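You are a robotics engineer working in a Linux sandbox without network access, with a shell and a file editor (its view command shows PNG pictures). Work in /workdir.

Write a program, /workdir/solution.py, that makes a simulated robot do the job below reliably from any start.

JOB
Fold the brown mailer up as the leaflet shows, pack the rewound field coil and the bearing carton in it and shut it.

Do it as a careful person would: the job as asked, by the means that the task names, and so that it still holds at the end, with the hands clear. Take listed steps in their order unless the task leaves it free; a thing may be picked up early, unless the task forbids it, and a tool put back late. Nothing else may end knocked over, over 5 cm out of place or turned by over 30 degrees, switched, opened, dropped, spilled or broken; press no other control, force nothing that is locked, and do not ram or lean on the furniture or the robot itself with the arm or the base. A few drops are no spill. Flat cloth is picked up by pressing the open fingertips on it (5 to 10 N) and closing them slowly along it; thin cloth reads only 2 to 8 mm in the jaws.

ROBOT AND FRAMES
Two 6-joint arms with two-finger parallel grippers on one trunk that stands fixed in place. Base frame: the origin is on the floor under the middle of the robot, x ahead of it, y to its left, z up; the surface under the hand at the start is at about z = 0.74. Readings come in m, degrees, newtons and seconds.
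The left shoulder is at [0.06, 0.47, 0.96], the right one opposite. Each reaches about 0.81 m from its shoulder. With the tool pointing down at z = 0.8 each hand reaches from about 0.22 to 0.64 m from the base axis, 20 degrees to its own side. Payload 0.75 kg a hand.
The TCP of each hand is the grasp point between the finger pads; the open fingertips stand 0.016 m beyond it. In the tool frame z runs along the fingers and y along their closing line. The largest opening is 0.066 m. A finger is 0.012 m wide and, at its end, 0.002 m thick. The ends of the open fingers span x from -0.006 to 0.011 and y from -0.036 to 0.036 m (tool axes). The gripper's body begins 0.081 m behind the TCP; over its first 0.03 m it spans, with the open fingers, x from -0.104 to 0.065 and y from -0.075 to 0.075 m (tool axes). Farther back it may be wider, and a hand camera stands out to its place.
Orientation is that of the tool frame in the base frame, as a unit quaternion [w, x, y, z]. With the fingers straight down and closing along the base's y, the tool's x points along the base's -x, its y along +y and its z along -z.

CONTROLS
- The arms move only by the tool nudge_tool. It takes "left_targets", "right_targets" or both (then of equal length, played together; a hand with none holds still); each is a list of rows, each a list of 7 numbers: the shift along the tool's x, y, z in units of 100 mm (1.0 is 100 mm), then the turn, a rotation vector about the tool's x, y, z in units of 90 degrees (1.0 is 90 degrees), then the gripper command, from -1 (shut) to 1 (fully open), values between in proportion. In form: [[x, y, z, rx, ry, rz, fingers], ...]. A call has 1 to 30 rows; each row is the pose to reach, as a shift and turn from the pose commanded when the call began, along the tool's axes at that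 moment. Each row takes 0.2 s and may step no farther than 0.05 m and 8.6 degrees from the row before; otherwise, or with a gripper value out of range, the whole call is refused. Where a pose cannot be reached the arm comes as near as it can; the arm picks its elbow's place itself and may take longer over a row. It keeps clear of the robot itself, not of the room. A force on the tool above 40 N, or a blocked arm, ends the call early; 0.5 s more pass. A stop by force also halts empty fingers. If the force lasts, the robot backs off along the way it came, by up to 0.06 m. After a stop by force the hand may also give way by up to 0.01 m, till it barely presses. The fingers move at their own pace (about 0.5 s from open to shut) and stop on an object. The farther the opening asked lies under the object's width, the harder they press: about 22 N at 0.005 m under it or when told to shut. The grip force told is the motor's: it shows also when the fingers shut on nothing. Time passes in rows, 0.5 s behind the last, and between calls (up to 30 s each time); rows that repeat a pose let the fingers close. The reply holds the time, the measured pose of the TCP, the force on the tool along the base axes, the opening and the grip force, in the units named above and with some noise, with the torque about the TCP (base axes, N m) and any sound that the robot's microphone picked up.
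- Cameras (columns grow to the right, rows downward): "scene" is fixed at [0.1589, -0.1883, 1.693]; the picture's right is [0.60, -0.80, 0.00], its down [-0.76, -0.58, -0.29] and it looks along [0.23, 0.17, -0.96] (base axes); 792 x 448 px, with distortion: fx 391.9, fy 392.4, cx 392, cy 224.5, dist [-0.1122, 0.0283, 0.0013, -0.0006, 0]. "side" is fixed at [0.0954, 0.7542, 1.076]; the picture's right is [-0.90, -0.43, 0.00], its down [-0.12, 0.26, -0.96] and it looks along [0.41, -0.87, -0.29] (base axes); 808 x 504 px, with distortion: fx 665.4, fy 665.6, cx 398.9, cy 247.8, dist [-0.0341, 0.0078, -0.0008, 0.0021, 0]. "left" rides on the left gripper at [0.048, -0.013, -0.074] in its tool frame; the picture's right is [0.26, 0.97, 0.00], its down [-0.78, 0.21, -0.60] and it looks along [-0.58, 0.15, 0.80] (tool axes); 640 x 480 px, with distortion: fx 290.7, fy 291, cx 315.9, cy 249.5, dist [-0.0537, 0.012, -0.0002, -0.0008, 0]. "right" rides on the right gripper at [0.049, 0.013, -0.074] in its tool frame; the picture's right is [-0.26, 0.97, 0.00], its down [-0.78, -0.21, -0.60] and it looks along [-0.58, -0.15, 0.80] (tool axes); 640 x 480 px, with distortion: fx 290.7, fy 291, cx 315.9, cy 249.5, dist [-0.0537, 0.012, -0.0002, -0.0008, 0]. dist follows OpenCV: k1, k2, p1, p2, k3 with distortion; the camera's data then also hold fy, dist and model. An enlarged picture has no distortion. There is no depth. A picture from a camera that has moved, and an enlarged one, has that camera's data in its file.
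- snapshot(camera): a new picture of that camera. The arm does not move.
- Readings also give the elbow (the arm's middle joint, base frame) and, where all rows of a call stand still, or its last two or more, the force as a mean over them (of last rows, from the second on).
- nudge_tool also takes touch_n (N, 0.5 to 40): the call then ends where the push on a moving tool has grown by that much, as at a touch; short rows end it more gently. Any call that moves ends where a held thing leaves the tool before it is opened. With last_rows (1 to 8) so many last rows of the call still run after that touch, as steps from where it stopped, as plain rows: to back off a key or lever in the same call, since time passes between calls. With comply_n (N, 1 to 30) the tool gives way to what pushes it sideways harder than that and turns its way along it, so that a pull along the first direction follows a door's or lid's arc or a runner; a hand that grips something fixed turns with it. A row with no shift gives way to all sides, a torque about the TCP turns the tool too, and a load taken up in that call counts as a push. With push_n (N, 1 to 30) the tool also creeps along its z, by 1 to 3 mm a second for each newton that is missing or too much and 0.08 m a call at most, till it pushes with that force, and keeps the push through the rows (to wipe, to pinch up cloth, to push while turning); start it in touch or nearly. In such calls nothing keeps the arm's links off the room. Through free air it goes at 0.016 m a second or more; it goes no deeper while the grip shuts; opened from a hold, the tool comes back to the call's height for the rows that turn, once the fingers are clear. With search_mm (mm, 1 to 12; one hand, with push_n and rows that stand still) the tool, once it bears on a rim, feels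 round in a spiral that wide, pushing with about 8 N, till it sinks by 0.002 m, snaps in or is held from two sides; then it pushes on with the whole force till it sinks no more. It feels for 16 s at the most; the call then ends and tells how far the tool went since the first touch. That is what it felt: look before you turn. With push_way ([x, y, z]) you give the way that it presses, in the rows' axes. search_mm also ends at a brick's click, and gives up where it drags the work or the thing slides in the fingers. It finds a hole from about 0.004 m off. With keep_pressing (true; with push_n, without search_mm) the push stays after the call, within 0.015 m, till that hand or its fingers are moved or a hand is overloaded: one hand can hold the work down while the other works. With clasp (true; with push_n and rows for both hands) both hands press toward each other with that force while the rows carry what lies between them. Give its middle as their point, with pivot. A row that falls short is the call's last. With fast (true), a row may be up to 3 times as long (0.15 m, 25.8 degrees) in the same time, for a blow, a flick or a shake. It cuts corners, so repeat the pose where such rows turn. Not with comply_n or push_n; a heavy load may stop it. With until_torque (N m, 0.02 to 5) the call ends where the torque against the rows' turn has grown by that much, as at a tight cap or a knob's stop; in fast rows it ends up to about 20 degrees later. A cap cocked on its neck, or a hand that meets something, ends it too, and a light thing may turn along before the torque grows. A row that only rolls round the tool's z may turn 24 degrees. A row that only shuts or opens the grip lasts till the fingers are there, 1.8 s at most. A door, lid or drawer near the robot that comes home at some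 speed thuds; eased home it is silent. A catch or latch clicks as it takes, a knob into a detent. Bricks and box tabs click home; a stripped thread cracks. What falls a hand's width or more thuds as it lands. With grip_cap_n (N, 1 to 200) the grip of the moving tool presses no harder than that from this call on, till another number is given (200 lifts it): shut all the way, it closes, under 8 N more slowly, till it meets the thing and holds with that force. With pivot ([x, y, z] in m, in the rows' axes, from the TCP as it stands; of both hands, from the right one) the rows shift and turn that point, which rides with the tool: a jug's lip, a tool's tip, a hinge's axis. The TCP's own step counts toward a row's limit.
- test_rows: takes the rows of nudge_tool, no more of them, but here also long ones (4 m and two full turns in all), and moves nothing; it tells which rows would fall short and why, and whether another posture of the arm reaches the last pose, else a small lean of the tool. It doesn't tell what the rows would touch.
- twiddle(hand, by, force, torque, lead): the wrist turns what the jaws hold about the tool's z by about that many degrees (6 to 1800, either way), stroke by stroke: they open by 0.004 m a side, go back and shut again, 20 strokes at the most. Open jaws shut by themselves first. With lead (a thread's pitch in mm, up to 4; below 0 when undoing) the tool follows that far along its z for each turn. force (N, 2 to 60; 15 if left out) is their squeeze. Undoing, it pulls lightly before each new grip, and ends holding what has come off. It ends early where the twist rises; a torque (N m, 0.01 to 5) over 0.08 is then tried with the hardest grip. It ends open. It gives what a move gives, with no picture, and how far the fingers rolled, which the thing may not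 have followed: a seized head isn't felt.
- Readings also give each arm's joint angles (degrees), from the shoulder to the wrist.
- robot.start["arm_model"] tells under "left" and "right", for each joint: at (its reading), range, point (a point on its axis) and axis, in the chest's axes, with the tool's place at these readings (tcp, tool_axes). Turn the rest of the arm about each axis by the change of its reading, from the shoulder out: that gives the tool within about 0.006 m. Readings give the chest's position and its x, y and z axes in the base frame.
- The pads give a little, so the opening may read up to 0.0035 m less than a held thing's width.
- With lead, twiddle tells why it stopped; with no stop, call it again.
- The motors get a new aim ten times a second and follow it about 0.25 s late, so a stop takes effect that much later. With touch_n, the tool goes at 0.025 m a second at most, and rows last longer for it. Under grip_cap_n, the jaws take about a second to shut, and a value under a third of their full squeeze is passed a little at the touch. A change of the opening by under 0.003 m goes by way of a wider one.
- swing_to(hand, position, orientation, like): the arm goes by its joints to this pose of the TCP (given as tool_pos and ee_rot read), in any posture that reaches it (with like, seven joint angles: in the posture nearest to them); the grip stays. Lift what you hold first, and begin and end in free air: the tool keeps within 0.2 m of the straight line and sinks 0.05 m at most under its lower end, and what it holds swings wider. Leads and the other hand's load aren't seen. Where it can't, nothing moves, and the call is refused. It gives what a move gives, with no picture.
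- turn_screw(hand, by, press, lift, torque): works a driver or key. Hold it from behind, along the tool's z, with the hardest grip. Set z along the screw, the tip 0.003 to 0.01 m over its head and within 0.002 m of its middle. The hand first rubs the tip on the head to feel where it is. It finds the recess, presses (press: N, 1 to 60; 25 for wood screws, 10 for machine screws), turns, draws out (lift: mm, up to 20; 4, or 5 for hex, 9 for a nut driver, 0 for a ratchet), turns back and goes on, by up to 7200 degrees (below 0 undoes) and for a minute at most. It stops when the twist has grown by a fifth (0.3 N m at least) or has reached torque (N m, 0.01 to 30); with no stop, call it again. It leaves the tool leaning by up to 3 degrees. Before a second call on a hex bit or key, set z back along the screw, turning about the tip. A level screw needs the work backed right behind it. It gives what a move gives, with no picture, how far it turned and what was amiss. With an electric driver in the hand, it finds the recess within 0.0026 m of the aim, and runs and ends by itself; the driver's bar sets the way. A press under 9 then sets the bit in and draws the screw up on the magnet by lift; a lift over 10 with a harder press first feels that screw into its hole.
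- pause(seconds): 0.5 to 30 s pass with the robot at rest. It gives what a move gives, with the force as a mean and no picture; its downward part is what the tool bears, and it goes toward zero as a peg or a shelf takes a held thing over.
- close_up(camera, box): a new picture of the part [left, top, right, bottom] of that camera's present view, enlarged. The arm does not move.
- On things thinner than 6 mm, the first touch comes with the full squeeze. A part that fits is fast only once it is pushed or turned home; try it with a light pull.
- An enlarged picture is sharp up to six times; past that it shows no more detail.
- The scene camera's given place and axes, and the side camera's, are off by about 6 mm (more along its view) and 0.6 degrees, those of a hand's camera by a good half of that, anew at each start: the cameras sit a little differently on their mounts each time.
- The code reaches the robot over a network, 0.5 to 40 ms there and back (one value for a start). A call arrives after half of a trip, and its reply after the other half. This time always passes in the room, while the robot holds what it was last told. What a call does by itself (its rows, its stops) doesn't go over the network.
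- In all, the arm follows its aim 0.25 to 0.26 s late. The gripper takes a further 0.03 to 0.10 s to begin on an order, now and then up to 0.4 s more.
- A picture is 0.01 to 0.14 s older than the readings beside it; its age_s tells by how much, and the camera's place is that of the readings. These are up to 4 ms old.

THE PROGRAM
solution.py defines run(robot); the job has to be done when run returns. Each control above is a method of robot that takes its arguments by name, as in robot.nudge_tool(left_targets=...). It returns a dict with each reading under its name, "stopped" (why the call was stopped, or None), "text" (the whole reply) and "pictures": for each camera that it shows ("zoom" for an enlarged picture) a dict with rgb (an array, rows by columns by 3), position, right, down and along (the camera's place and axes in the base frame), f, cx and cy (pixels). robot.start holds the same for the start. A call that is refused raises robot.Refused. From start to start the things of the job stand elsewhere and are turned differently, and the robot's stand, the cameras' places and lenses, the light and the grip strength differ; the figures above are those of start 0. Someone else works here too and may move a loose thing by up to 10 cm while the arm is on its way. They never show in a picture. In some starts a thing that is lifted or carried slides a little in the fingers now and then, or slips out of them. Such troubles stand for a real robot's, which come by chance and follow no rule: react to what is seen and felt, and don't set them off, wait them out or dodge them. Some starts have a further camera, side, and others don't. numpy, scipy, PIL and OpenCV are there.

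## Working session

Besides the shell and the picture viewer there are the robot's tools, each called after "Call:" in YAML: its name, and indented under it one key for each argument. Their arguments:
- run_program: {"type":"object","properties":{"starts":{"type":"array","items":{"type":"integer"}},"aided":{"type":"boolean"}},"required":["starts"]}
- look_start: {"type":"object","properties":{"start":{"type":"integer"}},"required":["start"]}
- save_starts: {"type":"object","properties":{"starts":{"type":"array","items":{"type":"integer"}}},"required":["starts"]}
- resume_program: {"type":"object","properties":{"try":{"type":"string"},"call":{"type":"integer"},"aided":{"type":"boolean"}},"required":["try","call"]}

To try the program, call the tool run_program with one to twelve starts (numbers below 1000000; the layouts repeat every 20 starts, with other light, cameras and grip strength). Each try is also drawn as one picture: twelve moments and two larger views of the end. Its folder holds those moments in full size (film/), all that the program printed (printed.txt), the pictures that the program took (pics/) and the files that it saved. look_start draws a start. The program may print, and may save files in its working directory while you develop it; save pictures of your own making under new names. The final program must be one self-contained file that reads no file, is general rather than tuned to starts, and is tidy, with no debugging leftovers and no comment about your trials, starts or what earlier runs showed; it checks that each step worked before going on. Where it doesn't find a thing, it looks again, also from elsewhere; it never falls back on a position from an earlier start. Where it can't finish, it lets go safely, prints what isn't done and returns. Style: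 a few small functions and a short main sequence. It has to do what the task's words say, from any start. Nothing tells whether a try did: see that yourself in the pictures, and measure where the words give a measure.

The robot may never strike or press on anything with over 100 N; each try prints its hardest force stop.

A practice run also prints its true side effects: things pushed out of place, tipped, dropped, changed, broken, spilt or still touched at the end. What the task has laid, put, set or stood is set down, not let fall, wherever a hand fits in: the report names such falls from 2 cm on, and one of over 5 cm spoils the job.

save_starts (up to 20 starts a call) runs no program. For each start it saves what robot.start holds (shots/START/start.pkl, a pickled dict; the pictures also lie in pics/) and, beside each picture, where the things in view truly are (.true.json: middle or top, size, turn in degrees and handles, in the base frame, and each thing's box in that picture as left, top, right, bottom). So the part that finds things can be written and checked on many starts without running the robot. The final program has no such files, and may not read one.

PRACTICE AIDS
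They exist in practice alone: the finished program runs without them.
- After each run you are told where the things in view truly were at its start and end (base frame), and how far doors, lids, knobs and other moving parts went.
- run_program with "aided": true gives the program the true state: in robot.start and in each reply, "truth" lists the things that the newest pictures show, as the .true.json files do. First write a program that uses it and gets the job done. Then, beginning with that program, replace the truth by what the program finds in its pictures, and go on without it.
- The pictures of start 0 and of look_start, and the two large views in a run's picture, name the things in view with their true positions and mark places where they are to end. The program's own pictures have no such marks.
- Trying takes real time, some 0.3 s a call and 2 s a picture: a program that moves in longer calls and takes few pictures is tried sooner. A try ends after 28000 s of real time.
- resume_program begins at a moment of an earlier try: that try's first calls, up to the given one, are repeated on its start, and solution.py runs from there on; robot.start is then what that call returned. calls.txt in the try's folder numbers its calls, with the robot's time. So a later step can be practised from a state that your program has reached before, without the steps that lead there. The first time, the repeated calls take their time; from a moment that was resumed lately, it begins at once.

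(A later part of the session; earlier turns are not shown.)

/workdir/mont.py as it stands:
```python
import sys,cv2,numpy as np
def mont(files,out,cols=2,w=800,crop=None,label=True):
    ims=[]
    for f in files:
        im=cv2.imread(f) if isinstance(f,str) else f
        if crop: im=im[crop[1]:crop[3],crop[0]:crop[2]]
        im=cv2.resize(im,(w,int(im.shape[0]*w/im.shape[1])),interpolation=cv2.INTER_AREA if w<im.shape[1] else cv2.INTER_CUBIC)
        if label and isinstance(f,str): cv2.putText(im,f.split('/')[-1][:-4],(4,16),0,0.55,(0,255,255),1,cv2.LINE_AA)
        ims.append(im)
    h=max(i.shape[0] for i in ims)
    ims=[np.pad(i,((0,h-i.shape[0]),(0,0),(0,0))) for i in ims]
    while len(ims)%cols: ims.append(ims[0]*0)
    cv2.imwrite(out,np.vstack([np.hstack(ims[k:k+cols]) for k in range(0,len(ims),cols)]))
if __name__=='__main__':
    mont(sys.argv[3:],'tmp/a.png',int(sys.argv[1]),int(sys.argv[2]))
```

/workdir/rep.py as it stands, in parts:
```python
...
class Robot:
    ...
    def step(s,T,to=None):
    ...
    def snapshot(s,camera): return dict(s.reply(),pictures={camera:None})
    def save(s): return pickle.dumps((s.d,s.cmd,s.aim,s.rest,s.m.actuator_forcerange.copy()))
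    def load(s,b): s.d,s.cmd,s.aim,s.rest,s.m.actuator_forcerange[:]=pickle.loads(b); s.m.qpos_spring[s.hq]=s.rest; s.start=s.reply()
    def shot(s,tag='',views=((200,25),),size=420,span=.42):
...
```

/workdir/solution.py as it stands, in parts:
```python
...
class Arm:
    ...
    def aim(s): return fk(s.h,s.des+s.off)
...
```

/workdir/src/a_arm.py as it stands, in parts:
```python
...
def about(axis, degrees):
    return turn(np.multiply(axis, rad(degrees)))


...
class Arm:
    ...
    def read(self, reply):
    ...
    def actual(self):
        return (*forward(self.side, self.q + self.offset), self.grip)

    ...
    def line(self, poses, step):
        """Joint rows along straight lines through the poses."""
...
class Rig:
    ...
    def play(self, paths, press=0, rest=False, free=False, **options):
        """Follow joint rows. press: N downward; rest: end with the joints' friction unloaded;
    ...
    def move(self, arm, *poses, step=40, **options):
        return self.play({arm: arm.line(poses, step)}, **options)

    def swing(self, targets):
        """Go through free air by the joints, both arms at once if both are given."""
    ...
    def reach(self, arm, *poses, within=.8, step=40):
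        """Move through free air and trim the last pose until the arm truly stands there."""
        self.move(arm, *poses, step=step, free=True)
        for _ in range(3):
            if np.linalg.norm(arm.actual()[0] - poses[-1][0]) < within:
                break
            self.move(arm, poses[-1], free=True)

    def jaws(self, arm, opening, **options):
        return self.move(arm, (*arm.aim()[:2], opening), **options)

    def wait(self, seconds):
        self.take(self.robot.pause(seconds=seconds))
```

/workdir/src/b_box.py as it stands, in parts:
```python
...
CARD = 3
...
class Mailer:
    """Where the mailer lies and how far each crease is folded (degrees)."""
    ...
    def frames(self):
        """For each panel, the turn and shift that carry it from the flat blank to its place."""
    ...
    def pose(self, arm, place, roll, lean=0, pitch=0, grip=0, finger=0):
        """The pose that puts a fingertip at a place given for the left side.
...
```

View /workdir/tmp/a.png

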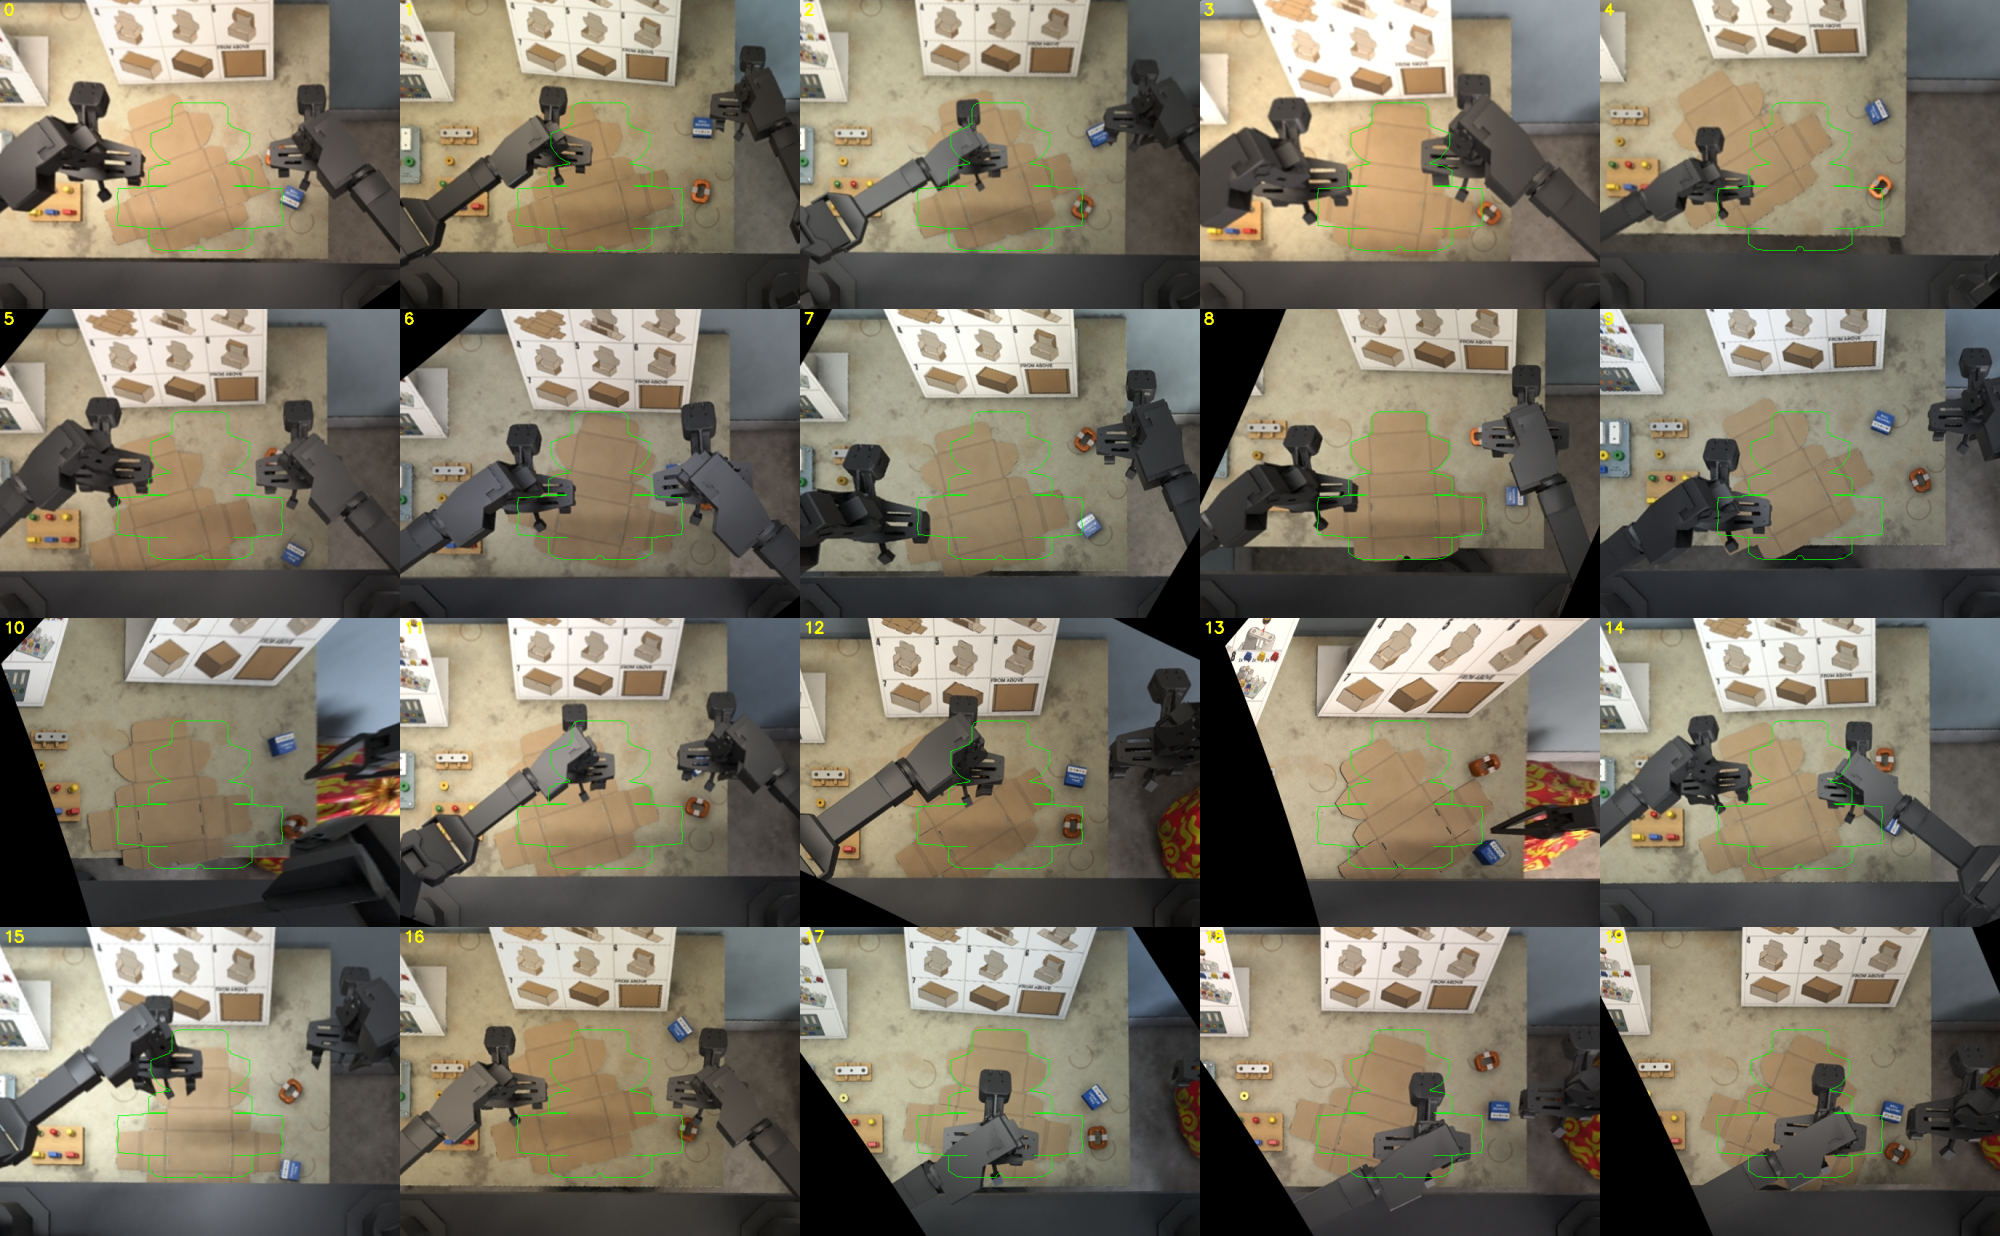

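```bash
cd /workdir && cat > src/d_ops.py <<'E'


# ---------------------------------------------------------------- moves

def home(arm):
    """Beside the mailer, with the hand's camera looking at it."""
    return np.array([350, 20 + 250 * arm.side, 900.]), about(Z, 90 * arm.side) @ np.diag([1, -1, -1]), OPEN


def retire(rig, *arms):
    rig.swing({arm: home(arm) for arm in arms})


def lift(rig, arm, shift, grip=None):
    p, R, g = rig_aim = arm.aim()
    rig.move(arm, (p + np.multiply(shift, [1, arm.side, 1]), R, g if grip is None else grip))


def hold(rig, box, arm, u, v, roll=270, lean=20, force=8, level=CARD):
    """Press the card on the table with both fingertips."""
    def at(height):
        return box.pose(arm, (u, v, level + height), roll, lean, grip=50)
    rig.swing({arm: at(70)})
    rig.move(arm, at(8), free=True)
    rig.move(arm, at(0), step=4, press=force, rest=True)


def drag(rig, box, origin, heading):
    """Slide the blank over the table under two fingertips."""
    arm, start, turned = rig.left, box.origin, box.heading
    hold(rig, box, arm, 20, 60, roll=180, lean=0, force=4)
    poses = []
    for t in np.linspace(0, 1, 2 + int(np.linalg.norm(origin - start) / 10 + abs(heading - turned) / 4))[1:]:
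        box.origin, box.heading = start + (origin - start) * t, turned + (heading - turned) * t
        poses.append(box.pose(arm, (20, 60, CARD), 180, grip=50))
    rig.move(arm, *poses, press=4, rest=True)
    lift(rig, arm, (0, 0, 60))


def clamp(rig, box, arm, edge, way, roll, angle, lean=0):
    """Tip up a flat flap: one finger stands on its crease, the other bears on its free edge."""
    way = np.array(way, float)
    finger = round(-way @ [sin(roll), -cos(roll), 0])

    def at(tilt, grip, height=0):
        place = edge - way * (OPEN + grip) / 2 + Z * (CARD + height)
        return box.pose(arm, place, roll, lean - tilt * way[1], tilt * way[0], grip, finger)
    rig.swing({arm: at(-3, OPEN, 60)})
    rig.move(arm, at(-3, OPEN, 25), free=True)
    rig.reach(arm, at(-3, OPEN, 6), step=10)
    rig.move(arm, at(-3, OPEN), step=3, press=9, rest=True)
    rig.jaws(arm, 0, press=9, rest=True, grip_cap_n=7)
    span = arm.opening
    rig.move(arm, *[(*at(tilt, span)[:2], 0) for tilt in np.linspace(3, angle, int(angle / 6))], press=9)
    return span


def unclamp(rig, arm):
    rig.jaws(arm, OPEN, grip_cap_n=200)
    p, R, _ = arm.aim()
    rig.move(arm, (p - 15 * R[:, 2] + 10 * Z, R, OPEN), (p - 30 * R[:, 2] + 70 * Z, R, OPEN))


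def start_front(rig, box):
    clamp(rig, box, rig.left, (-114, 0, 0), (-1, 0, 0), 270, 45, lean=8)
    unclamp(rig, rig.left)


def start_back(rig, box):
    clamp(rig, box, rig.left, (120.7, 97, 0), (1, 0, 0), 270, 55)


def lid_grip(box, arm, wall, lid, v=68, grip=0, along=92):
    """The pose that pinches the lid from the side; wall and lid are their slopes."""
    u, z = 56.5 + 63 * cos(wall) + along * cos(lid), CARD / 2 + 63 * sin(wall) + along * sin(lid)
    return box.pose(arm, (u, v, z), 90, 90, lid - 90, grip)


def raise_back(rig, box):
    left, right = rig.left, rig.right
    wall = box.folds["back"]
    lid = wall + box.folds["lid"]
    rig.swing({right: lid_grip(box, right, wall, lid, 200, OPEN, 130)})
    rig.move(right, lid_grip(box, right, wall, lid, 155, OPEN), lid_grip(box, right, wall, lid, 68, OPEN), free=True)
    rig.jaws(right, 0)
    unclamp(rig, left)
    hold(rig, box, left, 0, 190)
    rig.move(right, *[lid_grip(box, right, a, b) for a, b in zip(np.linspace(wall, 152, 16), np.linspace(lid, 142, 16))])
    rig.wait(14)
    rig.move(right, *[lid_grip(box, right, a, b) for a, b in zip(np.linspace(152, 92, 10), np.linspace(142, 85, 10))])
    rig.jaws(right, OPEN)
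    rig.move(right, lid_grip(box, right, 92, 85, 170, OPEN))
E
cat > src/y_dev.py <<'E'


import pickle, base64, zlib, traceback
LONG={'front':'front wall','back':'back wall','lid':'lid','tuck':'tuck flap','wing':'lid wing','outer':'outer wall','top':'wall top','inner':'inner wall'}
def longname(n):
    if n=='floor': return 'brown mailer'
    w=n.split(' ',1); return 'brown mailer '+(LONG[n] if len(w)==1 else w[0]+' '+LONG.get(w[1],w[1]))
SHORT={n:''.join(w[0] for w in n.split()) if ' ' in n else n[0].upper() for n in PANELS}
class Spy:
    def __init__(s,robot,n=0): s.r=robot; s.n=n; s.start=robot.start; s.Refused=robot.Refused; s.truth={}; s.now={}; s.log=[]; s.note(robot.start); s.rig=None; s.box=None
    def note(s,r):
        s.t=r['t']
        if r.get('truth'): s.now={t['name']:t for t in r['truth']}; s.truth.update(s.now)
    def __getattr__(s,k):
        def call(**kw):
            r=getattr(s.r,k)(**kw); s.n+=1; s.note(r) if 't' in r else None
            s.log.append((s.n,k,kw,{a:b for a,b in r.items() if a!='pictures'}))
            if r.get('stopped') or any('reach' in a for a in r): print('STOP',s.n,r.get('stopped'),[a for a in r if 'reach' in a])
            if VERBOSE and k in('nudge_tool','pause'):
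                out=''
                for arm in (s.rig.left,s.rig.right):
                    if arm.name+'_targets' in kw:
                        arm.read(r); p,R,_=arm.actual(); M=about(Z,s.box.heading); tip=M.T@(p+R@TIP-s.box.origin); e=M.T@(p-arm.aim()[0])
                        out+=f" {arm.name[0].upper()}{len(kw[arm.name+'_targets'])} tip({tip[0]:.0f},{tip[1]:.0f},{tip[2]:.1f}) e({e[0]:.1f},{e[1]:.1f},{e[2]:.1f}) op{arm.opening:.1f}"
                st=s.state()
                print(f"{s.n} t{s.t:.0f}{out} | {st if st!=getattr(s,'_',None) else ''}" if False else f"{s.n} t{s.t:.0f}{out} | {s.diff()}")
            return r
        return call
    def items(s):
        d={SHORT[n]:round(s.now[longname(n)]['now']) for n in PANELS if n!='floor' and longname(n) in s.now}
        m=s.now.get('brown mailer')
        if m: d['at']=f"({m['centre'][0]*1000:.0f},{m['centre'][1]*1000:.0f},{m['centre'][2]*1000-741:.0f},h{(m['yaw']+270)%360-180:.0f},t{m['tilt']:.0f})"
        return d
    def state(s): return ' '.join(f'{k}={v}' for k,v in s.items().items() if v!=0)
    def diff(s):
        d=s.items(); old=s.__dict__.setdefault('old',{}); out=' '.join(f'{k}={v}' for k,v in d.items() if old.get(k,0)!=v); old.update(d); return out
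def true_look(rig,box,picture=True):
    spy=rig.robot
    if picture and not hasattr(spy.r,'shots'): spy.snapshot(camera='scene')
    T=spy.truth
    for n in PANELS:
        if n!='floor' and longname(n) in T: box.folds[n]=float(T[longname(n)]['now'])
    m=spy.now.get('brown mailer') or T['brown mailer']; x0=np.r_[np.array(m['centre'][:2])*1000,(m['yaw']+270)%360-180]
    mid={n:np.r_[(np.min(P[3],0)+np.max(P[3],0))/2,1.5] for n,P in PANELS.items()}
    def res(x):
        box.origin,box.heading=np.r_[x[:2],740],x[2]; F=box.frames()
        return np.concatenate([(F[n][0]@mid[n]+F[n][1]-1000*np.array(spy.now[longname(n)]['centre']))[:2] for n in PANELS if longname(n) in spy.now and n.split()[-1] in('floor','front','back','outer','top','inner')]+[(x-x0)*[.3,.3,1]])
    res(least_squares(res,x0,loss='soft_l1').x)
def dump(rig,box,name):
    state=dict(n=rig.robot.n,box=box.__dict__,left=rig.left.__dict__,right=rig.right.__dict__,truth=rig.robot.truth,now=rig.robot.now,rig={k:v for k,v in rig.__dict__.items() if k not in('robot','reply','left','right')})
    return pickle.dumps(state)
def revive(robot,blob):
    spy=Spy(robot); rig=Rig(spy); box=Mailer((0,0,740),0); spy.rig,spy.box=rig,box
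    if blob:
        st=pickle.loads(blob); spy.n=st['n']; spy.truth=st['truth']; spy.now=st['now']; box.__dict__.update(st['box']); rig.left.__dict__.update(st['left']); rig.right.__dict__.update(st['right']); rig.__dict__.update(st['rig'])
    return rig,box
VERBOSE=1
E
cat > src/z_steps.py <<'E'
def warm(rig,box):
    if not hasattr(rig.robot.r,'shots'): rig.left.offset=rad([-1.6,0.51,-0.66,3.6,-0.21,1.78]); rig.right.offset=rad([-0.11,-0.13,0.37,0.46,-0.49,-2.74])
    retire(rig,rig.left,rig.right)
    for d in ([60,-60,-50],[-30,-90,30],[0,0,0]): rig.swing({a:(home(a)[0]+np.multiply(d,[1,a.side,1]),*home(a)[1:]) for a in (rig.left,rig.right)})
look=true_look
def s_drag(rig,box): look(rig,box); drag(rig,box,np.array([337,30,740.]),0)
def s_front(rig,box): look(rig,box); start_front(rig,box)
def s_back(rig,box): look(rig,box); start_back(rig,box)
def s_roll(rig,box): look(rig,box); raise_back(rig,box); retire(rig,rig.right); look(rig,box)
STEPS=[('warm',warm),('drag',s_drag),('front',s_front),('back',s_back),('roll',s_roll)]
E
cat > sim.py <<'E'
"""python3 sim.py first last [k=v ...]: run steps in the replica"""
import sys,glob,pickle,os,numpy as np,cv2,traceback,rep
from mont import mont
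src=''.join(open(f).read() for f in sorted(glob.glob('/workdir/src/*.py')) if 'x_main' not in f); open('/tmp/dev.py','w').write(src)
G={}; exec(compile(src,'/tmp/dev.py','exec'),G)
opt=dict((a.split('=')[0],eval(a.split('=')[1])) for a in sys.argv[3:]); film=opt.pop('film',None); views=opt.pop('views',((215,25),)); span=opt.pop('span',.42); tag=opt.pop('tag','a'); G['VERBOSE']=opt.pop('v',1); rng=opt.pop('rng',None); frm=opt.pop('frm',tag); G['OPT']=opt.pop('o',{})
r=rep.Robot(**opt); r.film=film; r.views=views; r.span=span
names=[n for n,_ in G['STEPS']]; a,b=names.index(sys.argv[1]),names.index(sys.argv[2]); blob=None
if a: w,blob=pickle.load(open(f'/workdir/tmp/ck_{frm}_{names[a-1]}.pkl','rb')); r.load(w)
rig,box=G['revive'](r,blob); rig.robot.diff()
try:
    for n,f in G['STEPS'][a:b+1]:
        t=r.d.time; r.seen={}; r.q4=180; f(rig,box)
        print(f'== {n} {r.d.time-t:.0f}s q4>{r.q4:.0f}',rig.robot.state(),'\n   ','; '.join(f"{k.replace('left','L').replace('right','R').replace('finger','f')} {v:.1f}" for k,v in r.seen.items() if v>.02)); r.shot(n)
        pickle.dump((r.save(),G['dump'](rig,box,n)),open(f'/workdir/tmp/ck_{tag}_{n}.pkl','wb'))
except Exception: traceback.print_exc(limit=-4); print(r.seen); r.shot('fail')
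S=r.shots if rng is None else r.shots[slice(*rng)]
if len(S)>24: S=[S[int(i)] for i in np.linspace(0,len(S)-1,24)]
mont(S,'/workdir/tmp/a.png',min(len(S),6 if len(S)>12 else 4),330 if len(S)>12 else 420)
E
time python3 sim.py warm roll x=349 y=38 a=20 film=6
```

```text
1 t3 L14 tip(350,273,144.9) e(0.1,0.3,0.2) op66.0 R14 tip(350,-232,144.0) e(-0.5,0.0,-0.7) op66.0 | 
2 t5 L4 tip(410,212,94.5) e(-0.3,-0.7,-0.2) op66.0 R4 tip(410,-172,95.4) e(0.2,0.1,0.7) op66.0 | at=(349,38,0,h20,tnan)
3 t6 L5 tip(320,182,174.6) e(-0.5,-0.3,-0.1) op66.0 R5 tip(319,-142,175.1) e(-0.6,0.6,0.4) op66.0 | at=(349,38,0,h20,t0)
4 t8 L4 tip(350,273,144.6) e(0.1,0.2,-0.1) op66.0 R4 tip(351,-233,144.6) e(0.6,-0.8,-0.1) op66.0 | 
== warm 7s q4>58 at=(349,38,0,h20,t0) 
    
5 t11 L16 tip(20,60,73.2) e(0.2,-0.4,0.2) op50.0 | 
6 t12 L3 tip(19,60,11.1) e(-1.0,-0.2,0.1) op50.0 | 
7 t13 L3 tip(19,62,3.1) e(-1.3,1.5,0.1) op49.8 | 
8 t16 L8 tip(22,66,3.3) e(2.0,5.6,0.3) op49.7 | at=(353,30,0,h20,t0)
9 t16 L2 tip(20,60,63.0) e(-0.2,-0.2,-0.0) op50.0 | at=(353,30,1,h20,t0)
== drag 9s q4>50 at=(353,30,1,h20,t0) 
    floor / L-f-1 20.4
{}/workdir/rep.py:86: RuntimeWarning: invalid value encountered in arccos
  b=d.body(n); R=b.xmat.reshape(3,3); o=np.array(o); T.append(dict(name=longname(n),centre=b.xpos+R@np.r_[(o.min(0)+o.max(0))/2,1.5]/1000,yaw=np.degrees(np.arctan2(R[1,0],R[0,0]))-90,tilt=np.degrees(np.arccos(R[2,2])),now=0 if n=='floor' else np.degrees(d.joint(n).qpos[0])))
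Traceback (most recent call last):
  File "/tmp/dev.py", line 377, in start_front
    clamp(rig, box, rig.left, (-114, 0, 0), (-1, 0, 0), 270, 45, lean=8)
    ~~~~~^^^^^^^^^^^^^^^^^^^^^^^^^^^^^^^^^^^^^^^^^^^^^^^^^^^^^^^^^^^^^^^
  File "/tmp/dev.py", line 360, in clamp
    rig.swing({arm: at(-3, OPEN, 60)})
    ~~~~~~~~~^^^^^^^^^^^^^^^^^^^^^^^^^
  File "/tmp/dev.py", line 235, in swing
    q = arm.joints(pose)
  File "/tmp/dev.py", line 152, in joints
    raise Trouble(f"a place is out of the {self.name} arm's reach")
Trouble: a place is out of the left arm's reach

real	0m22.486s
user	0m21.967s
sys	0m0.328s
```

```bash
cd /workdir && cat > tmp/q.py <<'E'
import numpy as np
G={}; exec(open('/workdir/src/a_arm.py').read()+open('/workdir/src/b_box.py').read(),G)
np.set_printoptions(precision=0,suppress=True,linewidth=200)
class A: side=1
def q(place,roll,lean=0,pitch=0,x=337,y=30):
    b=G['Mailer']((x,y,740),0); p,R,_=b.pose(A,place,roll,lean,pitch); return np.degrees(G['inverse'](1,p,R))
if __name__=='__main__':
  for a in [((-83,0,3),90,8,3),((-83,0,3),270,8,3),((-83,0,63),90,8,3),((-75,0,25),90,8,-45),((-75,0,25),90,20,-45),((88,97,3),90,0,-3),((88,97,3),270,0,-3),((75,97,28),90,0,55),((75,97,28),270,0,55),((0,190,3),270,20),((0,190,3),90,20),((0,190,3),180,20),((0,190,3),0,20),
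   ((158,68,118),90,90,-45),((158,68,118),270,90,-45),((-70,68,90),90,90,52),((-70,68,90),270,90,52),((56,68,156),90,90,0),((56,68,156),270,90,0),((0,250,145),90),((0,250,145),270),((0,250,145),180),((0,250,145),0)]: print(a,q(*a), q(*a,y=-30))
E
python3 tmp/q.py
```

```text
((-83, 0, 3), 90, 8, 3) [-66.  38.  95.  -1.  39.  25.] [-69.  46.  78.  -0.  47.  21.]
((-83, 0, 3), 270, 8, 3) [ -66.   37.   96.   -1.   38. -155.] [ -69.   46.   79.   -0.   47. -158.]
((-83, 0, 63), 90, 8, 3) [-66.  31.  94.  -1.  47.  25.] [-69.  40.  77.  -0.  55.  21.]
((-75, 0, 25), 90, 8, -45) [-49.  58.  63. -39.  87.  49.] [-53.  71.  36. -40.  95.  38.]
((-75, 0, 25), 90, 20, -45) [-47.  52.  77. -48.  75.  58.] [-51.  60.  59. -48.  79.  49.]
((88, 97, 3), 90, 0, -3) [-43.  47.  76.  -2.  59.  49.] [-47.  55.  59.  -2.  68.  44.]
((88, 97, 3), 270, 0, -3) [ -42.   46.   77.   -2.   59. -131.] [ -47.   54.   61.   -2.   67. -136.]
((75, 97, 28), 90, 0, 55) [-63.  40. 110.  93.  47. -53.] [-67.  46.  96.  82.  49. -41.]
((75, 97, 28), 270, 0, 55) [-63.  40. 111.  94.  47. 126.] [-66.  45.  97.  83.  49. 138.]
((0, 190, 3), 270, 20) [-32.  25. 126. -44.  25. -82.] [-40.  29. 118. -38.  25. -97.]
((0, 190, 3), 90, 20) [-33.  25. 125. -43.  25.  96.] [-41.  29. 117. -37.  26.  82.]
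((0, 190, 3), 180, 20) [-32.  25. 125. -43.  25.   7.] [-40.  29. 117. -37.  26.  -8.]
((0, 190, 3), 0, 20) [ -33.   25.  126.  -44.   24. -173.] [-41.  29. 118. -38.  25. 173.]
((158, 68, 118), 90, 90, -45) [ -20.   53.   88. -106.   78.   98.] [ -26.   56.   81. -110.   72.   95.]
((158, 68, 118), 270, 90, -45) [ -20.   53.   89. -106.   78.  -81.] [ -27.   56.   81. -110.   72.  -84.]
((-70, 68, 90), 90, 90, 52) [ -37.   45.  134. -127.   89. -129.] [ -47.   45.  126. -136.   84. -134.]
((-70, 68, 90), 270, 90, 52) [ -37.   45.  133. -127.   89.   51.] [ -46.   46.  126. -136.   84.   46.]
((56, 68, 156), 90, 90, 0) [ -25.   37.  115. -113.   79.  154.] [ -33.   40.  108. -119.   73.  152.]
((56, 68, 156), 270, 90, 0) [ -25.   38.  115. -113.   79.  -25.] [ -33.   41.  108. -119.   73.  -27.]
((0, 250, 145), 90) [-35.   4. 117.   0.  59.  55.] [-42.  10. 109.   0.  61.  48.]
((0, 250, 145), 270) [ -34.    4.  118.    0.   59. -124.] [ -42.   10.  109.    0.   61. -132.]
((0, 250, 145), 180) [-34.   4. 117.   0.  59. -34.] [-42.  10. 109.   0.  61. -42.]
((0, 250, 145), 0) [-35.   3. 118.   0.  59. 145.] [-42.  10. 109.   0.  61. 138.]
```

```bash
cd /workdir && python3 - <<'E'
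s=open('src/d_ops.py').read()
a=s.index('def drag'); b=s.index('def clamp')
s=s[:a]+'''def drag(rig, box, origin, heading):
    """Slide the blank over the table under the fingertips of both hands."""
    arms, start, turned = (rig.left, rig.right), box.origin, box.heading

    def at(arm, height):
        return box.pose(arm, (20, 130, CARD + height), 90, 15)
    rig.swing({arm: at(arm, 60) for arm in arms})
    rig.play({arm: arm.line([at(arm, 8)], 30) for arm in arms}, free=True)
    rig.play({arm: arm.line([at(arm, 0)], 4) for arm in arms}, press=4, rest=True)
    poses = {arm: [] for arm in arms}
    for t in np.linspace(0, 1, 2 + int(np.linalg.norm(origin - start) / 10 + abs(heading - turned) / 4))[1:]:
        box.origin, box.heading = start + (origin - start) * t, turned + (heading - turned) * t
        for arm in arms:
            poses[arm].append(at(arm, 0))
    rig.play({arm: arm.line(poses[arm], 30) for arm in arms}, press=4)
    rig.play({arm: arm.line([at(arm, 0), at(arm, 3), at(arm, 60)], 30) for arm in arms})
    retire(rig, *arms)


'''+s[b:]
s=s.replace("(-1, 0, 0), 270, 45","(-1, 0, 0), 90, 45").replace("(1, 0, 0), 270, 55","(1, 0, 0), 90, 55").replace("(u, v, z), 90, 90","(u, v, z), 270, 90").replace("roll=270, lean=20, force","roll=90, lean=20, force").replace("left, 0, 190","left, 0, 205")
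open('src/d_ops.py','w').write(s)
s=open('rep.py').read().replace("np.arccos(R[2,2])","np.arccos(min(1,R[2,2]))"); open('rep.py','w').write(s)
E
time python3 sim.py warm roll x=349 y=38 a=20 film=6
```

```text
1 t3 L14 tip(350,273,144.9) e(0.1,0.3,0.2) op66.0 R14 tip(350,-232,144.0) e(-0.5,0.0,-0.7) op66.0 | 
2 t5 L4 tip(410,212,94.5) e(-0.3,-0.7,-0.2) op66.0 R4 tip(410,-172,95.4) e(0.2,0.1,0.7) op66.0 | 
3 t6 L5 tip(320,182,174.6) e(-0.5,-0.3,-0.1) op66.0 R5 tip(319,-142,175.1) e(-0.6,0.6,0.4) op66.0 | 
4 t8 L4 tip(350,273,144.6) e(0.1,0.2,-0.1) op66.0 R4 tip(351,-233,144.6) e(0.6,-0.8,-0.1) op66.0 | 
== warm 7s q4>58 at=(349,38,0,h20,t0) 
    
5 t9 L6 tip(19,130,62.4) e(-0.7,0.1,-0.6) op-1.5 R6 tip(20,-129,63.6) e(-0.1,1.0,0.6) op-1.5 | 
6 t10 L3 tip(20,130,11.1) e(-0.4,-0.0,0.1) op-1.5 R3 tip(19,-130,10.9) e(-0.5,0.4,-0.1) op-1.5 | 
7 t11 L3 tip(19,132,4.2) e(-0.7,1.6,1.2) op-1.5 R3 tip(19,-131,4.3) e(-1.4,-0.9,1.3) op-1.5 | lt=1 li=-1 rt=1 ri=-1 at=(349,38,1,h20,t0)
8 t13 L7 tip(9,125,4.3) e(-10.8,-5.1,1.3) op-1.5 R7 tip(32,-136,4.3) e(11.2,-5.9,1.3) op-1.5 | at=(349,23,1,h10,t0)
9 t15 L4 tip(21,131,62.9) e(0.7,0.6,-0.1) op-1.5 R4 tip(20,-129,62.9) e(-0.4,0.5,-0.1) op-1.5 | lt=0 li=0 rt=0 ri=0 at=(348,23,1,h10,t0)
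10 t16 L5 tip(13,243,144.6) e(0.1,0.2,-0.1) op66.0 R5 tip(13,-263,144.6) e(0.2,-0.1,-0.1) op66.0 | at=(348,23,0,h10,t0)
== drag 9s q4>21 at=(348,23,0,h10,t0) 
    R outer / R-f1 9.7; R outer / R-f-1 9.7; L outer / L-f1 8.0; L outer / L-f-1 7.8
11 t18 L9 tip(-82,-0,61.6) e(-1.3,-0.5,0.3) op66.0 | 
12 t19 L2 tip(-80,0,26.6) e(0.8,0.0,0.3) op66.0 | 
13 t20 L3 tip(-80,0,7.1) e(0.6,0.4,-0.1) op66.0 | 
14 t22 L3 tip(-81,1,4.7) e(0.7,1.2,3.5) op65.9 | lfe=1 at=(348,23,1,h10,t0)
15 t22 L2 tip(-107,-3,3.6) e(-24.9,-3.1,2.3) op6.1 | at=(351,21,1,h10,t0)
16 t24 L7 tip(-102,-4,4.0) e(-22.0,-3.9,-1.4) op-1.4 | lfe=0 at=(352,21,1,h10,t0)
17 t25 L1 tip(-107,-17,29.5) e(-26.2,-16.7,23.4) op64.8 | lfe=1 at=(368,12,1,h11,t0)
18 t26 L3 tip(-58,4,96.4) e(1.3,0.2,0.2) op66.0 | lfe=0 at=(368,13,1,h11,t0)
== front 10s q4>42 at=(368,13,1,h11,t0) 
    front / L-f-1 16.9; front / L-f1 10.7; leaflet / tuck 6.6
19 t28 L7 tip(89,97,61.8) e(0.9,0.3,0.6) op66.0 | 
20 t29 L3 tip(88,97,26.2) e(0.2,0.3,-0.1) op66.0 | 
21 t30 L3 tip(87,97,7.0) e(-0.3,0.2,-0.3) op66.0 | 
22 t31 L3 tip(86,99,1.7) e(-1.4,1.9,0.4) op65.7 | 
23 t32 L2 tip(90,99,1.5) e(2.1,1.9,0.2) op54.5 | at=(367,12,1,h11,t0)
24 t34 L9 tip(68,107,12.1) e(-7.2,9.0,-12.6) op12.2 | B=4 L=-6 T=2 lw=-1 rw=-1 at=(367,13,1,h11,t0)
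== back 8s q4>42 B=4 L=-6 T=2 lw=-1 rw=-1 at=(367,13,1,h11,t0) 
    leaflet / tuck 5.3; L-f1 / table 14.6; L outer / L-f-1 12.0; L back ear / L-f1 13.8; L back ear / L-f-1 25.1; floor / L-rail 7.3
{}Traceback (most recent call last):
  File "/tmp/dev.py", line 477, in s_roll
    def s_roll(rig,box): look(rig,box); raise_back(rig,box); retire(rig,rig.right); look(rig,box)
                                        ~~~~~~~~~~^^^^^^^^^
  File "/tmp/dev.py", line 402, in raise_back
    rig.swing({right: lid_grip(box, right, wall, lid, 200, OPEN, 130)})
    ~~~~~~~~~^^^^^^^^^^^^^^^^^^^^^^^^^^^^^^^^^^^^^^^^^^^^^^^^^^^^^^^^^^
  File "/tmp/dev.py", line 235, in swing
    q = arm.joints(pose)
  File "/tmp/dev.py", line 152, in joints
    raise Trouble(f"a place is out of the {self.name} arm's reach")
Trouble: a place is out of the right arm's reach

real	0m58.610s
user	0m54.462s
sys	0m0.407s
```

```bash
cd /workdir && python3 - <<'E'
import rep,time,mujoco
r=rep.Robot()
t=time.time(); mujoco.mj_step(r.m,r.d,1000); print('step',time.time()-t,r.d.ncon,r.d.nefc,r.d.solver_niter[0])
t=time.time(); r.step(1); print('all',time.time()-t)
t=time.time(); r.shot(); print('shot',time.time()-t)
import collections
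print(collections.Counter(tuple(r.m.geom(i).name for i in c.geom) for c in r.d.contact))
E
```

```text
step 0.6073071956634521 124 386 1
all 0.7416603565216064
shot 0.5029726028442383
Counter({('table', 'floor'): 4, ('table', 'floor1'): 4, ('table', 'floor1-56.5'): 4, ('table', 'floor1-17.8'): 4, ('table', 'floor141.7'): 4, ('table', 'floor-1'): 4, ('table', 'floor-1-56.5'): 4, ('table', 'floor-1-17.8'): 4, ('table', 'floor-141.7'): 4, ('table', 'front'): 4, ('table', 'left front ear'): 4, ('table', 'right front ear'): 4, ('table', 'back'): 4, ('table', 'lid'): 4, ('table', 'tuck'): 4, ('table', 'left wing'): 4, ('table', 'right wing'): 4, ('table', 'left back ear'): 4, ('table', 'right back ear'): 4, ('table', 'left outer'): 4, ('table', 'left top'): 4, ('table', 'left inner'): 4, ('table', 'left inner tab1'): 4, ('table', 'left inner tab-1'): 4, ('table', 'right outer'): 4, ('table', 'right top'): 4, ('table', 'right inner'): 4, ('table', 'right inner tab1'): 4, ('table', 'right inner tab-1'): 4, ('table', 'rewound field coil'): 4, ('table', 'bearing carton'): 4})
```

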